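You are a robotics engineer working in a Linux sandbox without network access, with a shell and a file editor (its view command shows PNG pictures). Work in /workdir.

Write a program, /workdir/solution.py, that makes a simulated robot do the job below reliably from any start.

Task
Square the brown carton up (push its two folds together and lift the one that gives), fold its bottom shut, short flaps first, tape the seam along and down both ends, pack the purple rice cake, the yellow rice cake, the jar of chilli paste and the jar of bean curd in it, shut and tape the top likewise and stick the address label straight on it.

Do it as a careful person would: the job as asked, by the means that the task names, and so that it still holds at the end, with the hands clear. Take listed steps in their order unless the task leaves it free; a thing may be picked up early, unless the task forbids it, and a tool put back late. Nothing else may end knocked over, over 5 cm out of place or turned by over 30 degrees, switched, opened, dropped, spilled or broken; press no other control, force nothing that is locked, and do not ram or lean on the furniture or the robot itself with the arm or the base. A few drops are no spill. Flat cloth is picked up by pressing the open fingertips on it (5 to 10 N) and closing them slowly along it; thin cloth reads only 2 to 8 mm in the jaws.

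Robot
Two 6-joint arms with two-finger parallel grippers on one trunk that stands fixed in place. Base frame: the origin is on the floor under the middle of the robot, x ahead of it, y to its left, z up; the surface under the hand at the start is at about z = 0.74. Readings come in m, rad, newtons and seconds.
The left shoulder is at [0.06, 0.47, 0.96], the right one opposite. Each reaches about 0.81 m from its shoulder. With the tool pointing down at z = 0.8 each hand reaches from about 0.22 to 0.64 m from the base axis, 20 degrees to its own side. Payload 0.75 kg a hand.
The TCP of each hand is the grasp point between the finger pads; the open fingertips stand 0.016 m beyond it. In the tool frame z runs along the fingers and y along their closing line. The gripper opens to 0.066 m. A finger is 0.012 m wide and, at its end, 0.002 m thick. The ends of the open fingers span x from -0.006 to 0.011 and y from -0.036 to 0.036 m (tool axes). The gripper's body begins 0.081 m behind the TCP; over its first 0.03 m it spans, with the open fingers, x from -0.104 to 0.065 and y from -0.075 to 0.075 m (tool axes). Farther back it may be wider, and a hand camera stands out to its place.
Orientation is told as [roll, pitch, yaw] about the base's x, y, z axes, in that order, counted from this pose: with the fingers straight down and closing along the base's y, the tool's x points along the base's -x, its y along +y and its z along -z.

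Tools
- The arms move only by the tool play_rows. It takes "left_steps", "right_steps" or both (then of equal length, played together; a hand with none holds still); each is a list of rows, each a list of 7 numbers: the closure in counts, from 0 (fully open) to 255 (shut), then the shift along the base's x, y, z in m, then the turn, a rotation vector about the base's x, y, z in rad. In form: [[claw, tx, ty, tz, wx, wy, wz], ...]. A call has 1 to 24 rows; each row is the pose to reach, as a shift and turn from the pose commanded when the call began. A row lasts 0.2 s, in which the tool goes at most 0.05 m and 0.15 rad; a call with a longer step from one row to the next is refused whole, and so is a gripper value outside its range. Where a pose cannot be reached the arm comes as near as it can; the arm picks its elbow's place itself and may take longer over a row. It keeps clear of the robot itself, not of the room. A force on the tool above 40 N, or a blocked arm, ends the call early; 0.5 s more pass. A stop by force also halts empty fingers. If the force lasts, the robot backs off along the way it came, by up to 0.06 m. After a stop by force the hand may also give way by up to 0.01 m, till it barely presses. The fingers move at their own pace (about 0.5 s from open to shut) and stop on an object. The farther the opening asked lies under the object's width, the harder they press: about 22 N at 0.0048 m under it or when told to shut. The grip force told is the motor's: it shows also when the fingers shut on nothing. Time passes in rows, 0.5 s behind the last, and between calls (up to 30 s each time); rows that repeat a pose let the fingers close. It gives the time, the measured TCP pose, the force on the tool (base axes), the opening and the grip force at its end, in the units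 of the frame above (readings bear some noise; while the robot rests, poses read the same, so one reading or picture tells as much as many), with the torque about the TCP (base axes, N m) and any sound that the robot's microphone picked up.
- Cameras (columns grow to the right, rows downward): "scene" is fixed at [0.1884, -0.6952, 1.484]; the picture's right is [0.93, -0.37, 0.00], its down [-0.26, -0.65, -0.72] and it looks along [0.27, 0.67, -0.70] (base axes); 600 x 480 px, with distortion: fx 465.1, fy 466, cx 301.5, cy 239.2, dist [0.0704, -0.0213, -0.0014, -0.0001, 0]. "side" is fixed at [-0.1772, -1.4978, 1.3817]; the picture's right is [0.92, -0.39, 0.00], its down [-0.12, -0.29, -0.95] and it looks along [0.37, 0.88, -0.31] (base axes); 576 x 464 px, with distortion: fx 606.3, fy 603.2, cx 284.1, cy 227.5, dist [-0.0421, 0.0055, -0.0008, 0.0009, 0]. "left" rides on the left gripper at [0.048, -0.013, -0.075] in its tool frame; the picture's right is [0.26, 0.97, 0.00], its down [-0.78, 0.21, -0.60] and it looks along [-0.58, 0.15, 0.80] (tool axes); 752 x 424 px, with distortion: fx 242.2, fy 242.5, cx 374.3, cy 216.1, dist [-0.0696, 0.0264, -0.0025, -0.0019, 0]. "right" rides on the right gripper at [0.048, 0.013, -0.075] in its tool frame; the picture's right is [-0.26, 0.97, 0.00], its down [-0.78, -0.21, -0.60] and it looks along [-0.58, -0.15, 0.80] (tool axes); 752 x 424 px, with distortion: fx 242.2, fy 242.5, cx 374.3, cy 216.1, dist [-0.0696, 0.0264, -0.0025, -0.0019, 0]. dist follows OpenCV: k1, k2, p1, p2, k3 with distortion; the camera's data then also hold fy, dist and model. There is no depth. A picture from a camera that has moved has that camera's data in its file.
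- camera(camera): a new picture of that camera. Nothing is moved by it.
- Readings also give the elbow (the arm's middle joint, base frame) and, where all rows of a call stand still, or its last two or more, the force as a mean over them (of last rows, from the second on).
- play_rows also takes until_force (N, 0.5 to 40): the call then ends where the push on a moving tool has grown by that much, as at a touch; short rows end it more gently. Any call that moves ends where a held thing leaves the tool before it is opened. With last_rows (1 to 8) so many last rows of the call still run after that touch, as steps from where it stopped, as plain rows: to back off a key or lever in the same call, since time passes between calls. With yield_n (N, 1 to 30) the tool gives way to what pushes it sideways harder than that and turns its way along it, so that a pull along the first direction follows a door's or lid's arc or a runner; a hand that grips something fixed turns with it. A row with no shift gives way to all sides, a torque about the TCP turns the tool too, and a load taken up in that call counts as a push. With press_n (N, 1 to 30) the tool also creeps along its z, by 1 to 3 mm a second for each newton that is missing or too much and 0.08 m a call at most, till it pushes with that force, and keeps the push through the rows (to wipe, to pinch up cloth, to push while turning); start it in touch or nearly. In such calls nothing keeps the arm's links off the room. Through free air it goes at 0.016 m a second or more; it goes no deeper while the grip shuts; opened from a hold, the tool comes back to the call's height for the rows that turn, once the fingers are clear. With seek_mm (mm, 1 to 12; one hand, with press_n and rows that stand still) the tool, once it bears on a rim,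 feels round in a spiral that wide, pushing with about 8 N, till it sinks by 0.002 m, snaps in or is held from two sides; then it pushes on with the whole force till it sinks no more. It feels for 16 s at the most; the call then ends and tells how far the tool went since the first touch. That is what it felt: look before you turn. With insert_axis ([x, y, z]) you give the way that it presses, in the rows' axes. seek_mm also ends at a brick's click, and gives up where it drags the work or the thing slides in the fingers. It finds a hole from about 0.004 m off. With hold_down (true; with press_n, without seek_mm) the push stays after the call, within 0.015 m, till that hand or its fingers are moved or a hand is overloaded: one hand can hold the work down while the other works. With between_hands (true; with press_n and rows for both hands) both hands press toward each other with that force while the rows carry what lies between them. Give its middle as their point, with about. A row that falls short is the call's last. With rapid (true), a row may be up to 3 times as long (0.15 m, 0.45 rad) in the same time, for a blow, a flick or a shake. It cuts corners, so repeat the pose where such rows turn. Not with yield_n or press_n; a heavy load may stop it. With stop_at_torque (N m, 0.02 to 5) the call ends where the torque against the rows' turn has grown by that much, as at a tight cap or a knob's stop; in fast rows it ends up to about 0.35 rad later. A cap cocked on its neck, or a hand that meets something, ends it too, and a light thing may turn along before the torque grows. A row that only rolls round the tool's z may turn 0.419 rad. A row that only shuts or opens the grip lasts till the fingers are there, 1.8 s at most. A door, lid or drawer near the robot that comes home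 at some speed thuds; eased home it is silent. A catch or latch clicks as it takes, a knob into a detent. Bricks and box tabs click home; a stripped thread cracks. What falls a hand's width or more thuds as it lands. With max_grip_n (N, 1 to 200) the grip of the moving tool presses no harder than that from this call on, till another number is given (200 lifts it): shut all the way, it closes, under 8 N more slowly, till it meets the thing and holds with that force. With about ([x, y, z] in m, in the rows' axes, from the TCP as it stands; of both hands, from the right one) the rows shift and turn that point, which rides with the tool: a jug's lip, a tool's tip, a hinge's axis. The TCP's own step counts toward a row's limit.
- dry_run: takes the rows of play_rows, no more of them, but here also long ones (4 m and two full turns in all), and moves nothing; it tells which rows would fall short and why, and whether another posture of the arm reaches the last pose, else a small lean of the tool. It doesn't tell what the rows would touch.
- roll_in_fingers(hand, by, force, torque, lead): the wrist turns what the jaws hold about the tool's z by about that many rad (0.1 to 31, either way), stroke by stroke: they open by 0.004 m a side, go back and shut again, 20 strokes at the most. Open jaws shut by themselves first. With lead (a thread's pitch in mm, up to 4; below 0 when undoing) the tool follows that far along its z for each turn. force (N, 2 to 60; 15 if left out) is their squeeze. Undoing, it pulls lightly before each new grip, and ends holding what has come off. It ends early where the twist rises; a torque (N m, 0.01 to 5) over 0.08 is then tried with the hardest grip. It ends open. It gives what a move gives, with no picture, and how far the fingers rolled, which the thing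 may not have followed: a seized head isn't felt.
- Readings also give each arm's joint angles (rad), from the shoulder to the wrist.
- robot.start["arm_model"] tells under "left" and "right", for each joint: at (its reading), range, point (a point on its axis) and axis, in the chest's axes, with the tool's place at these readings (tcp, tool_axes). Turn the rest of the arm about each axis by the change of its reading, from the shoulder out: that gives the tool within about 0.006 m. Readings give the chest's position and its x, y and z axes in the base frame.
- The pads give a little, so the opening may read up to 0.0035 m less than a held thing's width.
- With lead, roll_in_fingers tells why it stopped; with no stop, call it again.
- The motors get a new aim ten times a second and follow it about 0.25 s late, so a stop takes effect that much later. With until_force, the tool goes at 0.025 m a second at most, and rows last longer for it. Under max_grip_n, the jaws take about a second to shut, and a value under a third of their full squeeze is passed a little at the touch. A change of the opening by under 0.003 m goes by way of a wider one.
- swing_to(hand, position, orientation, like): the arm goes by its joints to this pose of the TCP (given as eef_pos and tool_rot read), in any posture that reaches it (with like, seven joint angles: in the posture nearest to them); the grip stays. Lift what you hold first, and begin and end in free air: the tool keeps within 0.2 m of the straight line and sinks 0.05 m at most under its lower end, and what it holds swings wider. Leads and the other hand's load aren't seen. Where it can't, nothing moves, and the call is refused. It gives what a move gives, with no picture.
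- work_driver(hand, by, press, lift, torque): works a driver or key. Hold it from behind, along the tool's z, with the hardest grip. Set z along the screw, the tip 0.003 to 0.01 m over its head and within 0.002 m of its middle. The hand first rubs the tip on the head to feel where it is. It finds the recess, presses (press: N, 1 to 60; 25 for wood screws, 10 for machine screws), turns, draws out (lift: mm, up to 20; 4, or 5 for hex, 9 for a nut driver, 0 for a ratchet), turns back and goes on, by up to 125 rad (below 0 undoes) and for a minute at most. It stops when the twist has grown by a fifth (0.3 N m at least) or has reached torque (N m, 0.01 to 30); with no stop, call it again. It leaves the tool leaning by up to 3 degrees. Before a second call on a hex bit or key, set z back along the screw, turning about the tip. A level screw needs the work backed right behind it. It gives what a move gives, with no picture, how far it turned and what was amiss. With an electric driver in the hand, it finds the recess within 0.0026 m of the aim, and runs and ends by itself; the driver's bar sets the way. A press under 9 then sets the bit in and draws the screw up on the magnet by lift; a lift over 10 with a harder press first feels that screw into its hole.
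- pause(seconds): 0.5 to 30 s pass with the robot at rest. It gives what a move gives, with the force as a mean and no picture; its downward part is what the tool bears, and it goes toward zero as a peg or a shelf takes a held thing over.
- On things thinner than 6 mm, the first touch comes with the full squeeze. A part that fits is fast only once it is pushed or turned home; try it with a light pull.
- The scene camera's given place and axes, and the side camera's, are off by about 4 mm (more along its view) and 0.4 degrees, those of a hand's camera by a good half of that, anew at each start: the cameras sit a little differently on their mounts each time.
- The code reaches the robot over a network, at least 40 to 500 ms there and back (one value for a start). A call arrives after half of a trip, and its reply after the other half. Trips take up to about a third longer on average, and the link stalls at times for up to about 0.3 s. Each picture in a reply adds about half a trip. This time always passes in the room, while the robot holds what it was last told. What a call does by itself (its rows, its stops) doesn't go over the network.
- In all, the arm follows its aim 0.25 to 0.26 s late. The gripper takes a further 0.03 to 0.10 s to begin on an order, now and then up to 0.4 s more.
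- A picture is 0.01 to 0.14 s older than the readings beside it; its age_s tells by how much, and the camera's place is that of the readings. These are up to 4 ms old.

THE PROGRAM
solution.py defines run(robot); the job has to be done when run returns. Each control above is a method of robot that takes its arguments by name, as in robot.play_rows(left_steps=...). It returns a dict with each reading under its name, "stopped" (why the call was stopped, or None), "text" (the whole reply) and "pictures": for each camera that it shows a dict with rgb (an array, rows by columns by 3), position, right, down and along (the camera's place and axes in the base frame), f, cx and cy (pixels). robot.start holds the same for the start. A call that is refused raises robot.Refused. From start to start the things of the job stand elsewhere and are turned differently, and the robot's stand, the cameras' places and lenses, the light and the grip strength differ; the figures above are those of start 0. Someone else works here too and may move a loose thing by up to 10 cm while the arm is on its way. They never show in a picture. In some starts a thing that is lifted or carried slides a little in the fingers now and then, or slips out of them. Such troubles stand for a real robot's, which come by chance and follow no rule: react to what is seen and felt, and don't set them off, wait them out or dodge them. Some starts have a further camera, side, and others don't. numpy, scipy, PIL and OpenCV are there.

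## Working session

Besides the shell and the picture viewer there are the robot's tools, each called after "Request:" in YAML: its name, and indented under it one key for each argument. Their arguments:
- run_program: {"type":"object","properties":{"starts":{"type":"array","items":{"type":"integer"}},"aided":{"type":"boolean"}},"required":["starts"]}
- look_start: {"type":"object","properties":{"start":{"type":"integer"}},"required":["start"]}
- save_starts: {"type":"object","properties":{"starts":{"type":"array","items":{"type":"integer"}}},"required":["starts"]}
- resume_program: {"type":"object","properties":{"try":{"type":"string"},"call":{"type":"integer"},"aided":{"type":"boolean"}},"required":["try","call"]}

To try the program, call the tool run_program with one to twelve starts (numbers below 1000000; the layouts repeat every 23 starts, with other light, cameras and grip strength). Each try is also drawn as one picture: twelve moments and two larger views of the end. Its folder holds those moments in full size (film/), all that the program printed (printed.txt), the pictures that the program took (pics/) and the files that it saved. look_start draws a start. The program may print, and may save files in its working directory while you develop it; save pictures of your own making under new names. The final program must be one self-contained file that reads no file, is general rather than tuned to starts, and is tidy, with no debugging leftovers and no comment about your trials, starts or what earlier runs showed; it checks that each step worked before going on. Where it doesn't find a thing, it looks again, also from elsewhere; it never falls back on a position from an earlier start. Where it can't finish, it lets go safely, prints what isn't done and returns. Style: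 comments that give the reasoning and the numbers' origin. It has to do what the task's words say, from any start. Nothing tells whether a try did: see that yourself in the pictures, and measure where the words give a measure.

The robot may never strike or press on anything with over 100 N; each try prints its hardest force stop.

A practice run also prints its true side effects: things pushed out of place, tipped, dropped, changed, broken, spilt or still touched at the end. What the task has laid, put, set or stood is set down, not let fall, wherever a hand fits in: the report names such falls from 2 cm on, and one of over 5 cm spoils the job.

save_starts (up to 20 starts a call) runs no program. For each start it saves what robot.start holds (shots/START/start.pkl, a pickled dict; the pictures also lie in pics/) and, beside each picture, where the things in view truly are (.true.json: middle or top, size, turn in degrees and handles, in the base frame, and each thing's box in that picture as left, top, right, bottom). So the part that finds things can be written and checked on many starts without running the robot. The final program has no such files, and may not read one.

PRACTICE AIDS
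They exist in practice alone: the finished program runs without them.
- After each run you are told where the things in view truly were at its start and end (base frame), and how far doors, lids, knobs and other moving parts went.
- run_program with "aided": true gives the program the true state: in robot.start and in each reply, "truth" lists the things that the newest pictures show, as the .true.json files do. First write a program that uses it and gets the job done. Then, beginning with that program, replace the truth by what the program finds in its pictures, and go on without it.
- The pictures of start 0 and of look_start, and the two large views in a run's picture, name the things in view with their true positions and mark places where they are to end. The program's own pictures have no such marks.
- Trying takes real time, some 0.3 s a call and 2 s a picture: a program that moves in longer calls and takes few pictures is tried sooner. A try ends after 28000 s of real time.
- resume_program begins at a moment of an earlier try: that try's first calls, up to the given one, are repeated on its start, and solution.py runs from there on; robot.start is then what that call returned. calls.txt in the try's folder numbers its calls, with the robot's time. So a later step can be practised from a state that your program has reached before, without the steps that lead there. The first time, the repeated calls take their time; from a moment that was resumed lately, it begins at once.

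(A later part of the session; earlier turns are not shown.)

```bash
cd /workdir; wc -l src/*; ls runs | tail -20
```

```text
      0 src/__pycache__
    242 src/core.py
    270 src/eyes.py
    198 src/fold.py
    163 src/goods.py
      5 src/header.txt
     44 src/job.py
     93 src/label.py
    147 src/motion.py
     69 src/pack.py
    204 src/room.py
    178 src/sight.py
    235 src/square.py
    235 src/tape.py
   2083 total
073_start14
073_start16
073_start2
073_start3
073_start5
073_start7
073_start9
074_start0
074_start11
074_start12
074_start14
074_start2
074_start5
075_start12
076_start1
076_start12
076_start14
076_start2
076_start5
076_start6wc: src/__pycache__: Is a directory
```

```bash
cd /workdir; cat src/core.py src/motion.py
```

```text
import copy
import itertools

import cv2
import numpy as np
from scipy.optimize import least_squares
from scipy.spatial import ConvexHull
from scipy.spatial.transform import Rotation

# ---------------------------------------------------------------- geometry

X, Y, Z = np.eye(3)
DOWN = np.diag([-1.0, 1.0, -1.0])       # the tool's axes at roll = pitch = yaw = 0


def vec(*values):
    return np.array(values, float)


def unit(v):
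    return np.asarray(v, float) / np.linalg.norm(v)


def cos_sin(degrees):
    return np.cos(np.radians(degrees)), np.sin(np.radians(degrees))


def rot(v):
    return cv2.Rodrigues(np.asarray(v, float))[0]


def turn(axis, degrees):
    return rot(unit(axis) * np.radians(degrees))


def rotvec(R):
    return Rotation.from_matrix(R).as_rotvec()


def slerp(R0, R1, t):
    return rot(rotvec(R1 @ R0.T) * t) @ R0


def heading(v):
    return np.degrees(np.arctan2(v[1], v[0]))


def wrap(degrees, period=360):
    return (degrees + period / 2) % period - period / 2


def frame(z, x):
    """Tool axes with the fingers along z and the tool's x as near to x as may be."""
    z = unit(z)
    x = unit(x - z * (x @ z))
    return np.column_stack([x, np.cross(z, x), z])


def lean(toward, degrees):
    """The direction that is tilted from straight down toward a level direction."""
    c, s = cos_sin(degrees)
    return toward * s - Z * c


class Failed(Exception):
    """A step did not work."""


class Slipped(Failed):
    """What a hand held has left it."""


# ---------------------------------------------------------------- the arms

# Link lengths and joint ranges as robot.start["arm_model"] gives them, without its idle third joint.
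UPPER_ARM, FOREARM, HAND = vec(0.05955, 0, 0.3), 0.3, 0.1998
JOINT_LOW = vec(-3.054, -1.815, 0.035, -3.054, -1.833, -3.054)
JOINT_HIGH = vec(3.054, 1.222, 3.107, 3.054, 2.199, 3.054)
# Each joint is a spring (N m/rad) with a dead band from friction (rad), and sags under the weight
# (N) of the hand, the forearm and the upper arm: fitted to the joint readings under known loads.
STIFFNESS = vec(78, 265, 227, 55, 95, 20)
DEAD_BAND = vec(0.0038, 0.0105, 0.0095, 0.0035, 0.0033, 0.005)
LINK_WEIGHTS = vec(2.2, 8.0, 13.0)
REACH = 0.592                          # from the shoulder to the wrist, with the elbow still bent
FINGERTIP = vec(0, 0, 0.016)            # tool frame
FULL_OPENING = 0.066


class Way:
    """Where a hand is to be: the tool point `point` at `at`, pushing with the force `push`."""

    def __init__(self, at, R, point=(0, 0, 0), push=(0, 0, 0), gap=None):
        self.R, self.point, self.push, self.gap = R, vec(*point), vec(*push), gap
        self.p = at - R @ self.point

    @property
    def at(self):
        return self.p + self.R @ self.point

    def moved(self, by=0, push=None, gap=None):
        return Way(self.at + by, self.R, self.point, self.push if push is None else push, gap)

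    def toward(self, other, t):
        """The way point at the fraction t; the tool turns about the other's tool point."""
        start = self.p + self.R @ other.point
        return Way(start + (other.at - start) * t, slerp(self.R, other.R, t), other.point,
                   self.push + (other.push - self.push) * t, other.gap)


def listed(paths):
    """{arm: way point}, {arm: [way points]} or [{arm: way point}, ...] as {arm: [way points]}."""
    if isinstance(paths, list):
        return {arm: [ways[arm] for ways in paths] for arm in paths[0]}
    return {arm: [path] if isinstance(path, Way) else path for arm, path in paths.items()}


class Arm:
    """One arm's readings, its kinematics and what it must be told to stand at a way point."""

    def __init__(self, name, start):
        self.name = name
        self.side = 1.0 if name == "left" else -1.0
        self.shoulder = vec(0.06, 0.47 * self.side, 0.96)
        self.empty()
        self.bias = np.zeros(6)                 # what the spring model misses, learnt on the way
        self.read(start)
        self.gap = FULL_OPENING
        self.rebase()
        # At rest the arm already hangs below its command by the sag.
        self.command = self.fk(self.q + self.sag(self.q, self.goal))[:2]
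        self.slack, self.adrift = np.zeros(6), False

    def carry(self, thing, weight, centre, points):
        """Take note of a load: its weight, its centre and the points that span it, in the tool frame."""
        self.held, self.load, self.carried = thing, (weight, centre), np.column_stack([points, np.zeros(len(points))])

    def empty(self):
        self.carry(None, 0.0, np.zeros(3), np.zeros((0, 3)))

    def read(self, reply):
        self.p = vec(*reply[self.name + "_eef_pos"])
        self.R = Rotation.from_euler("xyz", reply[self.name + "_tool_rot"]).as_matrix() @ DOWN
        self.force = vec(*reply[self.name + "_wrist_force"])
        self.torque = vec(*reply[self.name + "_wrist_torque"])
        self.width = reply[self.name + "_grip_width"]
        joints = np.delete(reply[self.name + "_joint angles"], 2)
        self.q = self.nearest(self.p, self.R, joints, margin=-0.1)
        if self.q is None or np.abs(self.q - joints).max() > 0.05:
            self.q = joints

    def rebase(self):
        """After a stop the command lies near the measured pose; the next free move tells how near."""
        self.command, self.adrift = (self.p, self.R), True
        self.goal, self.q_goal = Way(self.p, self.R), self.q
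        self.slack = np.clip(-self.sag(self.q, self.goal), -DEAD_BAND, DEAD_BAND)

    def point(self, local):
        return self.p + self.R @ local

    def behind(self):
        """By how much the hand has stayed behind its way point."""
        return self.goal.at - self.point(self.goal.point)

    def fk(self, q):
        """TCP, tool axes, the joints' places and the joints' axes."""
        s = -self.side
        R0 = rot(Z * s * q[0])
        R1 = R0 @ rot(Y * q[1])
        R2 = R1 @ rot(Y * q[2])
        R3 = R2 @ rot(Z * s * q[3])
        R = R3 @ rot(Y * q[4]) @ rot(Z * s * q[5])
        elbow = self.shoulder + R1 @ UPPER_ARM
        wrist = elbow + R2[:, 2] * FOREARM
        places = np.array([self.shoulder, self.shoulder, elbow, wrist, wrist, wrist])
        axes = np.array([Z * s, R0[:, 1], R0[:, 1], R2[:, 2] * s, R3[:, 1], R[:, 2] * s])
        return wrist + R[:, 2] * HAND, R, places, axes

    def ik(self, p, R, margin=0.0):
        """The postures (elbow up, wrist bent either way) that reach the pose."""
        s = -self.side
        w = p - R[:, 2] * HAND - self.shoulder
        upper, offset = np.linalg.norm(UPPER_ARM), np.arctan2(UPPER_ARM[0], UPPER_ARM[2])
        c = (w @ w - upper ** 2 - FOREARM ** 2) / (2 * upper * FOREARM)
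        if abs(c) > 1:
            return []
        bend, swing = np.arccos(c), np.arctan2(w[1], w[0])
        q1 = np.arctan2(np.hypot(w[0], w[1]), w[2]) - offset - np.arctan2(
            FOREARM * np.sin(bend), upper + FOREARM * c)
        M = (rot(Z * swing) @ rot(Y * (q1 + bend + offset))).T @ R
        postures = [vec(s * swing, q1, bend + offset, s * np.arctan2(k * M[1, 2], k * M[0, 2]),
                        k * np.arccos(np.clip(M[2, 2], -1, 1)), s * np.arctan2(k * M[2, 1], -k * M[2, 0]))
                    for k in (1, -1)]
        # A change of the pose moves the shoulder's pitch about a third as much as the other joints.
        margin = margin * vec(1, 0.35, 1, 1, 1, 1)
        return [q for q in postures if np.all(q > JOINT_LOW + margin) and np.all(q < JOINT_HIGH - margin)]

    def nearest(self, p, R, like, margin=0.0):
        return min(self.ik(p, R, margin), key=lambda q: np.abs(q - like).sum(), default=None)

    def posture(self, way, margin=0.0):
        """The posture with the wrist bent forward, which leaves its joints the most room."""
        for q in self.ik(way.p, way.R, margin):
            if q[4] > 1.5 * margin:
                return q
        raise Failed("the %s hand cannot reach %s" % (self.name, np.round(way.p, 3)))

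    def eased(self, way):
        """The way point with the hand leant toward the shoulder, by up to 12 degrees, if the arm is too short."""
        to_wrist, to_shoulder = way.p - way.R[:, 2] * HAND - way.at, self.shoulder - way.at
        a, b = np.linalg.norm(to_wrist), np.linalg.norm(to_shoulder)
        now, needed = np.degrees(np.arccos(np.clip([to_wrist @ to_shoulder, (a * a + b * b - REACH ** 2) / 2], -a * b, a * b) / (a * b)))
        if now <= needed:
            return way
        return Way(way.at, turn(np.cross(to_wrist, to_shoulder), min(now - needed, 12)) @ way.R, way.point, way.push, way.gap)

    def sag(self, q, way):
        """How far the joints give under the arm's weight, the load and the push."""
        p, R, places, axes = self.fk(q)

        def torques(force, at):
            return np.einsum("ij,ij->i", np.cross(axes, at - places), force[None])

        hand, fore, upper = LINK_WEIGHTS
        moment = torques(Z * hand, p) + torques(way.push, p + R @ way.point)
        moment += torques(Z * self.load[0], p + R @ self.load[1])
        moment[:3] += torques(Z * (fore - hand), places[3])[:3]
        moment[:2] += torques(Z * (upper - fore), places[2])[:2]
        return moment / STIFFNESS

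    def plan(self, ways):
        """For each way point its posture, the friction's state and the pose to command."""
        q, slack, plan = self.q_goal, self.slack, []
        for way in map(self.eased, ways):
            new = self.nearest(way.p, way.R, q)
            # Near a straight wrist joints 4 and 6 may swing against each other; elsewhere a jump
            # means that a joint has run out of its range.
            if new is None or np.abs(new - q).max() > (0.7 if abs(q[4]) > 0.3 else 2.0):
                raise Failed("the %s hand cannot reach %s" % (self.name, np.round(way.p, 3)))
            slack = np.clip(slack + 4 * (new - q), -DEAD_BAND, DEAD_BAND)
            q = new
            plan.append((way, q, slack, self.fk(q + slack + self.bias + self.sag(q, way))[:2]))
        return plan
from room import *

# ---------------------------------------------------------------- moving

class Robot:
    """Moves both arms through way points, with the joints' give and friction allowed for."""

    def __init__(self, robot):
        self.robot, self.room = robot, Room()
        self.left, self.right = Arm("left", robot.start), Arm("right", robot.start)
        self.arms = (self.left, self.right)

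    def read(self, reply):
        for arm in self.arms:
            arm.read(reply)

    def note(self, thing, place):
        """Take note of where a thing now is; None if it has left the table."""
        thing.place = place
        if place:
            self.room.put(thing.name, thing.shape(place))
        else:
            self.room.drop(thing.name)

    def move(self, paths, step=0.03, swing=0.1, hold=0, **options):
        """Play the paths, at most `step` m and `swing` rad a row.

        Returns False where the robot stopped the move."""
        paths = listed(paths)
        ways = {arm: [arm.goal] for arm in paths}
        for targets in zip(*paths.values()):
            pairs = [(ways[arm][-1], target) for arm, target in zip(paths, targets)]
            count = int(np.ceil(max(max(np.linalg.norm(b.p - a.p) / step, np.linalg.norm(rotvec(b.R @ a.R.T)) / swing,
                                        np.linalg.norm(b.push - a.push) / 5, 1) for a, b in pairs)))
            for arm, (a, b) in zip(paths, pairs):
                ways[arm] += [a.toward(b, k / count) for k in range(1, count + 1)]
        plans = {arm: arm.plan(ways[arm][1:] + ways[arm][-1:] * hold) for arm in paths}
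        rows = self.split_long_rows(plans)
        calls = -(-len(rows) // 24)
        for part in np.array_split(np.arange(len(rows)), calls):
            steps = {arm.name + "_steps": [] for arm in paths}
            for k in part:
                for arm, (way, _, _, (p, R)) in zip(paths, rows[k]):
                    arm.gap = arm.gap if way.gap is None else way.gap
                    steps[arm.name + "_steps"].append([float(value) for value in (
                        255 * (1 - arm.gap / FULL_OPENING), *(p - arm.command[0]), *rotvec(R @ arm.command[1].T))])
            reply = self.robot.play_rows(**steps, **options)
            self.read(reply)
            for arm, row in zip(paths, rows[part[-1]]):
                arm.goal, arm.q_goal, arm.slack, arm.command = row
            if reply["stopped"]:
                for arm in self.arms:
                    arm.rebase()
            for arm in self.arms:
                # Everything that is carried is at least 0.02 m thick.
                if arm.held and arm.width < 0.008:
                    self.note(arm.held, Place(*arm.point(arm.load[1])[:2], arm.held.place.yaw))
                    arm.empty()
                    raise Slipped("the %s hand lost what it held" % arm.name)
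            if reply["stopped"]:
                return False
        return True

    @staticmethod
    def split_long_rows(plans):
        """Rows for all arms, with further ones put in where the commands lie too far apart."""
        rows, before = [], [arm.command for arm in plans]
        for row in zip(*plans.values()):
            count = int(np.ceil(max(max(np.linalg.norm(p - p0) / 0.048, np.linalg.norm(rotvec(R @ R0.T)) / 0.145, 1)
                                    for (p0, R0), (_, _, _, (p, R)) in zip(before, row))))
            for t in np.arange(1, count + 1) / count:
                rows.append([(*state, (p0 + (p - p0) * t, slerp(R0, R, t)))
                             for (p0, R0), (*state, (p, R)) in zip(before, row)])
            before = [entry[3] for entry in row]
        return rows

    def go(self, paths, within=None, **options):
        """A move through free air; with `within` (m) it is corrected until it is that near."""
        paths = listed(paths)
        if not self.move(paths, **options):
            raise Failed("a hand met something on its way")
        for arm in paths:
            if arm.adrift:
                p, R = arm.command
                arm.command, arm.adrift = (p + arm.p - arm.goal.p, arm.R @ arm.goal.R.T @ R), False
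                self.move({arm: arm.goal})
        for _ in range(3 if within else 0):
            off = [arm for arm in paths if np.linalg.norm(arm.behind()) > within]
            if not off:
                break
            for arm in off:
                if np.linalg.norm(arm.p - arm.goal.p) > 0.016:
                    raise Failed("the %s hand is held up on its way" % arm.name)
                error = arm.q_goal - arm.q
                if abs(arm.q[4]) < 0.3:
                    error[[3, 5]] = 0
                # A joint that stopped short needs a longer lead; one that overshot leads the other way.
                short = error * arm.slack > 0
                arm.bias = np.clip(arm.bias + error * np.where(short, 1.0, 0.5), -0.02, 0.02)
                arm.q_goal = arm.q_goal - error
            self.move({arm: arm.goal for arm in off})

    def grip(self, arm, gap, **options):
        self.move({arm: arm.goal.moved(gap=gap)}, hold=2, **options)

    def travel(self, ways, pace=1.0):
        """A wide move, {arm: way point}, by the joints and over whatever stands in between."""
        for arm in self.arms:
            if arm not in ways:
                self.room.put("other arm", arm_shape(arm))
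        routes = {arm: self.room.route(arm, way) for arm, way in ways.items()}
        self.room.drop("other arm")
        paths = {arm: [] for arm in ways}
        for leg in range(3):
            count = int(np.ceil(max(np.abs(q[leg + 1] - q[leg]).max() for q in routes.values()) / 0.2))
            for arm, q in routes.items():
                paths[arm] += [Way(*arm.fk(between)[:2]) for between in np.linspace(q[leg], q[leg + 1], count + 1)[1:]]
                arm.bias = np.zeros(6)
        self.go({arm: paths[arm][:-1] + [way] for arm, way in ways.items()}, step=0.045 * pace, swing=0.14 * pace)

    def bear(self, ways, reach):
        """Press on surfaces whose places are known only within `reach`, with the way points' pushes.

        A soft arm comes to rest on the surface whatever it was told, so its way point is moved to
        there until the two agree. Returns, for each arm, how far along its push the way point went."""
        shifts = dict.fromkeys(ways, 0.0)
        for _ in range(6):
            self.move({arm: way.moved(unit(way.push) * shifts[arm]) for arm, way in ways.items()}, step=0.006)
            ahead = {arm: -arm.behind() @ unit(way.push) for arm, way in ways.items()}
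            shifts = {arm: shifts[arm] + ahead[arm] for arm in ways}
            if max(map(abs, shifts.values())) > reach:
                break
            if max(map(abs, ahead.values())) < 0.003:
                return shifts
        raise Failed("a hand finds nothing to bear on")

    def withdraw(self):
        """Both hands stop pushing and come back along their fingers and up; empty ones open a little first."""
        def back(arm, distance, up):
            return Way(arm.p - arm.R[:, 2] * distance + Z * up, arm.R, gap=None if arm.held else max(arm.gap, 0.03))

        for arm in self.arms:
            for paths in ([back(arm, 0, 0)] * 3, [back(arm, 0.03, 0.01), back(arm, 0.05, 0.06)]):
                try:
                    self.move({arm: paths}, step=0.015)
                except Failed:
                    break
```

```bash
cd /workdir; cat src/square.py src/job.py
```

```text
from goods import *

# ---------------------------------------------------------------- squaring the carton up

# The two corners of a fingertip, on the side of the tool's -x and +x.
TOE, HEEL = vec(-0.006, 0, 0.016), vec(0.006, 0, 0.016)


def see_flat(w):
    if not w.find(w.flat, w.stand_back(w.flat.place.centre * vec(0, 1, 1) + X * max(w.flat.place.centre[0], 0.36)), 0.2):
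        raise Failed("the flat carton is not to be seen")


def slide_flat(w):
    """Slide the flat carton to its place under both hands' fingertips, which grip better than the table."""
    goal, gun = w.plan.flat, gun_shape(w.gun.place)
    for _ in range(4):
        start = w.flat.place
        if start.near(goal, 0.012, 4):
            return
        v = np.clip(0.43 - (start.centre[0] + goal.centre[0]) / 2, -0.09, 0.09)

        def fingers(place, height=0.0, force=0.0):
            return {arm: Way(place.at(-0.165 * arm.side, v, 0.011 + height), frame(lean(unit(place.v + place.u * arm.side), 20), -place.v),
                             FINGERTIP, -Z * force, 0.03) for arm in w.arms}

        # Sideways first or last, whichever keeps farther from the gun.
        corner = max((start.toward(goal, 0.5), Place(start.centre[0], *goal.values[1:]), Place(*start.values[:1], goal.centre[1], start.yaw)),
                     key=lambda place: min(separation(flat_shape(place.toward(end, t)), gun) for end in (start, goal) for t in (0, 0.5, 0.9)))
        w.travel(fingers(start, 0.06))
        w.go(fingers(start, 0.01))
        w.move(fingers(start, 0, 7), step=0.005)
        w.move([fingers(place, 0, 7) for place in (corner, goal)], step=0.012, swing=0.03)
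        w.go({arm: Way(arm.point(FINGERTIP) + Z * 0.05, arm.goal.R, FINGERTIP) for arm in w.arms})
        w.note(w.flat, goal)
        see_flat(w)
    raise Failed("the flat carton would not slide to its place")


def at_the_foot(w, heel, angle, force=0.0):
    """The left fingertips as a stop for the left wall's foot; the hand leans away as the wall rises."""
    u, tilt = w.tube[0].u, np.interp(angle, [36, 80], [6, 50])
    return Way(heel + u * 0.012 * (1 - cos_sin(tilt)[0]), frame(lean(u, tilt), -u), HEEL, u * force, 0.03)


def part_the_layers(w, rise):
    """Squeeze the two folds and lift the right one, which gives.

    The layers part only if a fingertip's corner bears on the crease itself, `rise` above the table."""
    left, right = w.arms
    for _ in range(3):
        flat = w.flat.place
        u = flat.u
        axes = {left: frame(lean(u, 6), -u), right: frame(lean(-u, 15), u)}

        def beside(height):
            return {arm: Way(flat.at(-arm.side * (FLAT[0] / 2 + 0.012), 0, height), axes[arm], TOE, gap=0.03) for arm in w.arms}

        w.travel(beside(0.1))
        if w.find(w.flat, w.look(*w.arms), 0.2) and w.flat.place.near(flat, 0.015, 4):
            break
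        slide_flat(w)
    flat = w.flat.place
    w.go(beside(0.01), within=0.003)
    w.bear({arm: way.moved(push=-Z * 9) for arm, way in beside(0).items()}, 0.025)
    near, far = left.point(TOE) + u * 0.013, right.point(TOE) - u * 0.013 + Z * rise
    w.move({left: Way(near, axes[left], TOE, -Z * 4), right: Way(far, axes[right], TOE)}, step=0.005)
    w.go({right: right.goal}, within=0.0012)

    def squeeze(force, lift):
        return {left: Way(near, axes[left], TOE, u * force - Z * 4),
                right: Way(far + Z * lift - u * lift ** 2 / 0.45, axes[right], TOE, -u * force)}

    # The hands follow their push until the folds stop them.
    for _ in range(5):
        w.move(squeeze(7, 0), step=0.004, hold=1)
        closed = (left.point(TOE) - near) @ u, (right.point(TOE) - far) @ u
        near, far = near + u * closed[0], far + u * closed[1]
        span = np.linalg.norm(right.point(TOE) - left.point(TOE))
        if closed[0] - closed[1] < 0.004 and span < FLAT[0] + 0.01 or span < FLAT[0] - 0.03:
            break
    for force, lift in ((9, 0.02), (14, 0.035), (19, 0.045), (14, 0.06)):
        w.move(squeeze(force, lift), step=0.01)
    # With the fold 0.06 m up, a carton that has opened is 0.008 m shorter than one that only tilts.
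    if not 0.005 < span - np.linalg.norm(right.point(TOE) - left.point(TOE)) < 0.02:
        w.move([squeeze(7, 0.02), squeeze(0, 0)], step=0.01)
        raise Failed("the carton's layers did not part")
    w.tube = Place(*(far - u * (WIDTH + LENGTH / 2))[:2], flat.yaw), 22


def fold_at(place, angle):
    """The upper right fold of the carton on its side."""
    c, s = cos_sin(angle)
    return place.at(LENGTH / 2 + WIDTH * c, 0, WIDTH * s + BOARD)


def behind_the_fold(place, angle, force=0.0):
    """The right fingertips on the outside of the right wall, just under the fold."""
    u = place.u
    return Way(fold_at(place, angle) - Z * 0.009 - u * np.interp(angle, [55, 80], [0.002, 0]), frame(lean(-u, 15), u), TOE,
               (Z * cos_sin(angle)[0] * 0.5 - u) * force, 0.03)


def take_hold(w):
    """Put the hands to a carton that stands part of the way open."""
    (place, angle), (left, right) = w.tube, w.arms

    def beside(out, up):
        return {left: at_the_foot(w, place.at(-LENGTH / 2 - 0.01 - out, 0, up), angle),
                right: behind_the_fold(place, angle).moved(place.u * out + Z * up)}

    w.travel(beside(0.02, 0.07))
    w.go(beside(0.015, 0.01), within=0.003)
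    w.bear({left: beside(0.015, 0)[left].moved(push=-Z * 9)}, 0.025)
    w.move({left: left.goal.moved(place.u * 0.015, push=-Z * 3), right: behind_the_fold(place, angle, 2)}, step=0.005)


def raise_the_walls(w):
    """Swing the right fold up about the crease below it, while the left fingers keep the carton from leaving.

    They also push the carton along, so that the left hand has room to lean back."""
    (start, first), (left, right) = w.tube, w.arms
    u = start.u
    heel = left.point(HEEL) + Z * 0.0025 - at_the_foot(w, np.zeros(3), first).at
    slide = max((w.plan.squared.centre - start.centre) @ u, 0.01)
    for count, angle in enumerate(np.linspace(min(first + 6, 84), 84, 8)):
        slid = slide * min(count / 3, 1)
        w.tube = start.moved(u=slid), angle
        if not w.move({left: at_the_foot(w, heel + u * slid, angle, 4), right: behind_the_fold(*w.tube, np.interp(angle, [28, 45], [6, 3]))}, step=0.01):
            raise Failed("the carton jammed as it was raised")
    w.tube = w.tube[0].moved(u=-right.behind() @ u), 84


def overbend(w):
    """Push the walls on to where their creases stop, at 135 degrees: held there, they spring back to square.

    The right hand turns about one finger, which stays at the fold, and presses the other on the top,
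    so that friction holds the carton when the left hand has to leave."""
    (place, angle), (left, right) = w.tube, w.arms
    u, v = place.u, place.v
    outer, inner = vec(-0.004, -FULL_OPENING / 2, 0.016), vec(0, FULL_OPENING / 2, 0.016)
    opened = right.goal.moved(gap=FULL_OPENING)
    w.move({right: opened}, hold=2)
    corner = fold_at(place, angle) + v * FULL_OPENING / 2 - Z * 0.009
    turned = (frame(lean(unit(-u - v), 25), u), frame(lean(-u, 24), -v), frame(lean(-u, 3), -v))
    w.move({right: [Way(corner, R, outer, -u * 3) for R in turned]}, step=0.012)

    def on_the_top(angle, down=0.0, drive=0.0):
        at = fold_at(place, angle) + v * FULL_OPENING / 2 - u * FULL_OPENING + Z * height
        return Way(at, frame(lean(-u, -4), -v), inner, -Z * down - u * drive)

    height = 0.0
    height = -w.bear({right: on_the_top(88, 11, 2.5)}, 0.03)[right]
    clear = left.goal.moved(push=Z * 0)
    w.go({left: [clear.moved(Z * 0.015 - u * 0.01), clear.moved(Z * 0.08 - u * 0.05),
                 Way(clear.at + Z * 0.17 - u * 0.19, frame(lean(u, 40), -u), HEEL)]})
    w.move({right: [on_the_top(*stage) for stage in ((100, 11, 1.5), (110, 10, 1), (120, 8, 1), (128, 7, 1), (133, 7, 0.5))]}, step=0.01)
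    w.bear({right: on_the_top(134, 8)}, 0.03)
    w.robot.pause(seconds=8)
    place = place.moved(u=-right.behind() @ u)
    w.move({right: [on_the_top(angle, 4) for angle in (125, 115, 105, 95, 89)]}, step=0.01)
    w.go({right: on_the_top(89).moved(Z * 0.035 + u * 0.01)})
    w.tube = place, 90


def see_tube(w, views=None):
    """Measure the place and the walls' angle of the carton on its side."""
    place, angle = w.tube
    w.room.put("carton", tube_shape(place, angle))
    views = views or w.stand_back(place.at(z=0.1))
    fit = w.fit_carton(views, lambda x, y, yaw, angle: tube_shape(Place(x, y, yaw), angle),
                       [(*place.values, guess) for guess in (angle, 55, 20)], (0.02, 0.02, 5, 10))
    w.tube = Place(*fit.values[:3]), fit.values[3]
    return w.tube


def square_up(w):
    rises = itertools.cycle((0.0035, 0.002, 0.005, 0.003))
    for _ in range(6):
        if w.tube and see_tube(w)[1] > 78:
            return
        if w.tube and w.tube[1] > 10:
            take_hold(w)
        else:
            if w.tube:
                w.note(w.flat, w.tube[0].moved(u=WIDTH / 2))
                w.room.drop("carton")
                w.tube = None
            slide_flat(w)
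            try:
                part_the_layers(w, next(rises))
            except Failed:
                w.withdraw()
                see_flat(w)
                continue
            w.note(w.flat, None)
        raise_the_walls(w)
        overbend(w)
    raise Failed("the carton does not stay square")


def stand_on_its_top(w):
    """Lift the carton by both short bottom flaps; it swings down and is set on its top flaps."""
    end = w.plan.standing

    def pinch(place, v, height, turned=0.0, gap=None, back=0.0):
        """The left wrist can follow less than half of the carton's turn."""
        return {arm: Way(place.at(-arm.side * LENGTH / 2, v, height) - R[:, 2] * back, R, gap=gap)
                for arm, part in zip(w.arms, (0.44, 1)) for R in [turn(place.u, -turned * part) @ frame(lean(place.v, 48), -place.v)]}

    for _ in range(3):
        place, angle = w.tube
        start = place.moved(u=0.1 / np.tan(np.radians(angle)))
        # The fingers come in high, where the hands' cameras pass over the arms' plate.
        w.travel(pinch(start, -0.14, 0.2, 0, 0.05, 0.04))
        w.go([pinch(start, -0.119, 0.122, back=0.045), pinch(start, -0.119, 0.122), pinch(start, -0.119, 0.095)], within=0.002)
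        # The right hand turns the carton; the left grip is so light that its flap turns between the pads.
        w.move(pinch(start, -0.119, 0.095, gap=0.0), hold=5, max_grip_n=2)
        w.grip(w.right, 0.0, max_grip_n=15)
        # The turn keeps just behind what the rise allows, so the far end skims the table.
        w.move([pinch(start.toward(end, t), -0.119 * (1 - t), height, turned) for t, height, turned in
                ((0.1, 0.15, 10), (0.3, 0.22, 28), (0.6, 0.27, 52), (0.85, 0.29, 70), (1, 0.29, 84))], step=0.02)
        w.grip(w.right, 0.0, max_grip_n=2)
        w.move(pinch(end, 0, 0.266, 84), step=0.01)
        w.move(pinch(end, 0, 0.266, 84, 0.03), hold=2, max_grip_n=200)
        w.go(pinch(end, 0, 0.266, 70, back=0.05))
        w.carton = Carton(end, UPSIDE_DOWN)
        w.expect()
        views = w.stand_back(w.carton.at())
        try:
            w.see_carton(views)
            return
        except Failed:
            see_tube(w, views)
    raise Failed("the carton could not be stood on its top")
from label import *

# ---------------------------------------------------------------- the job

STEPS = [("finding the things", Worker.survey), ("clearing the place", clear_the_place),
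         ("squaring the carton up", square_up), ("standing it on its top", stand_on_its_top),
         ("folding the bottom", fold_bottom), ("taping the bottom", tape_shut), ("turning it over", turn_over),
         ("packing", pack), ("folding the top", fold_top), ("taping the top", tape_shut), ("sticking the label on", stick_label)]
TRIES = 4


def let_go(w):
    """Draw both hands back and set down what they hold."""
    w.withdraw()
    for _ in range(2):
        try:
            if w.left.held:
                set_aside(w, w.left.held, packing_pitch(w.left.held))
            if w.right.held:
                put_gun_back(w)
            return
        except (Failed, w.robot.Refused):
            w.withdraw()


def attempt(w, name, step):
    """Each step begins with a look at how things are, so after a trouble it is simply begun anew."""
    for _ in range(TRIES):
        try:
            step(w)
            return True
        except (Failed, w.robot.Refused) as trouble:
            print("Trouble with %s: %s." % (name, trouble))
            let_go(w)
    return False


def run(robot):
    w = Worker(robot)
    for number, (name, step) in enumerate(STEPS):
        if not attempt(w, name, step):
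            print("Not done: %s." % ", ".join(name for name, _ in STEPS[number:]))
            return
    print("The carton is packed, taped and labelled.")
```

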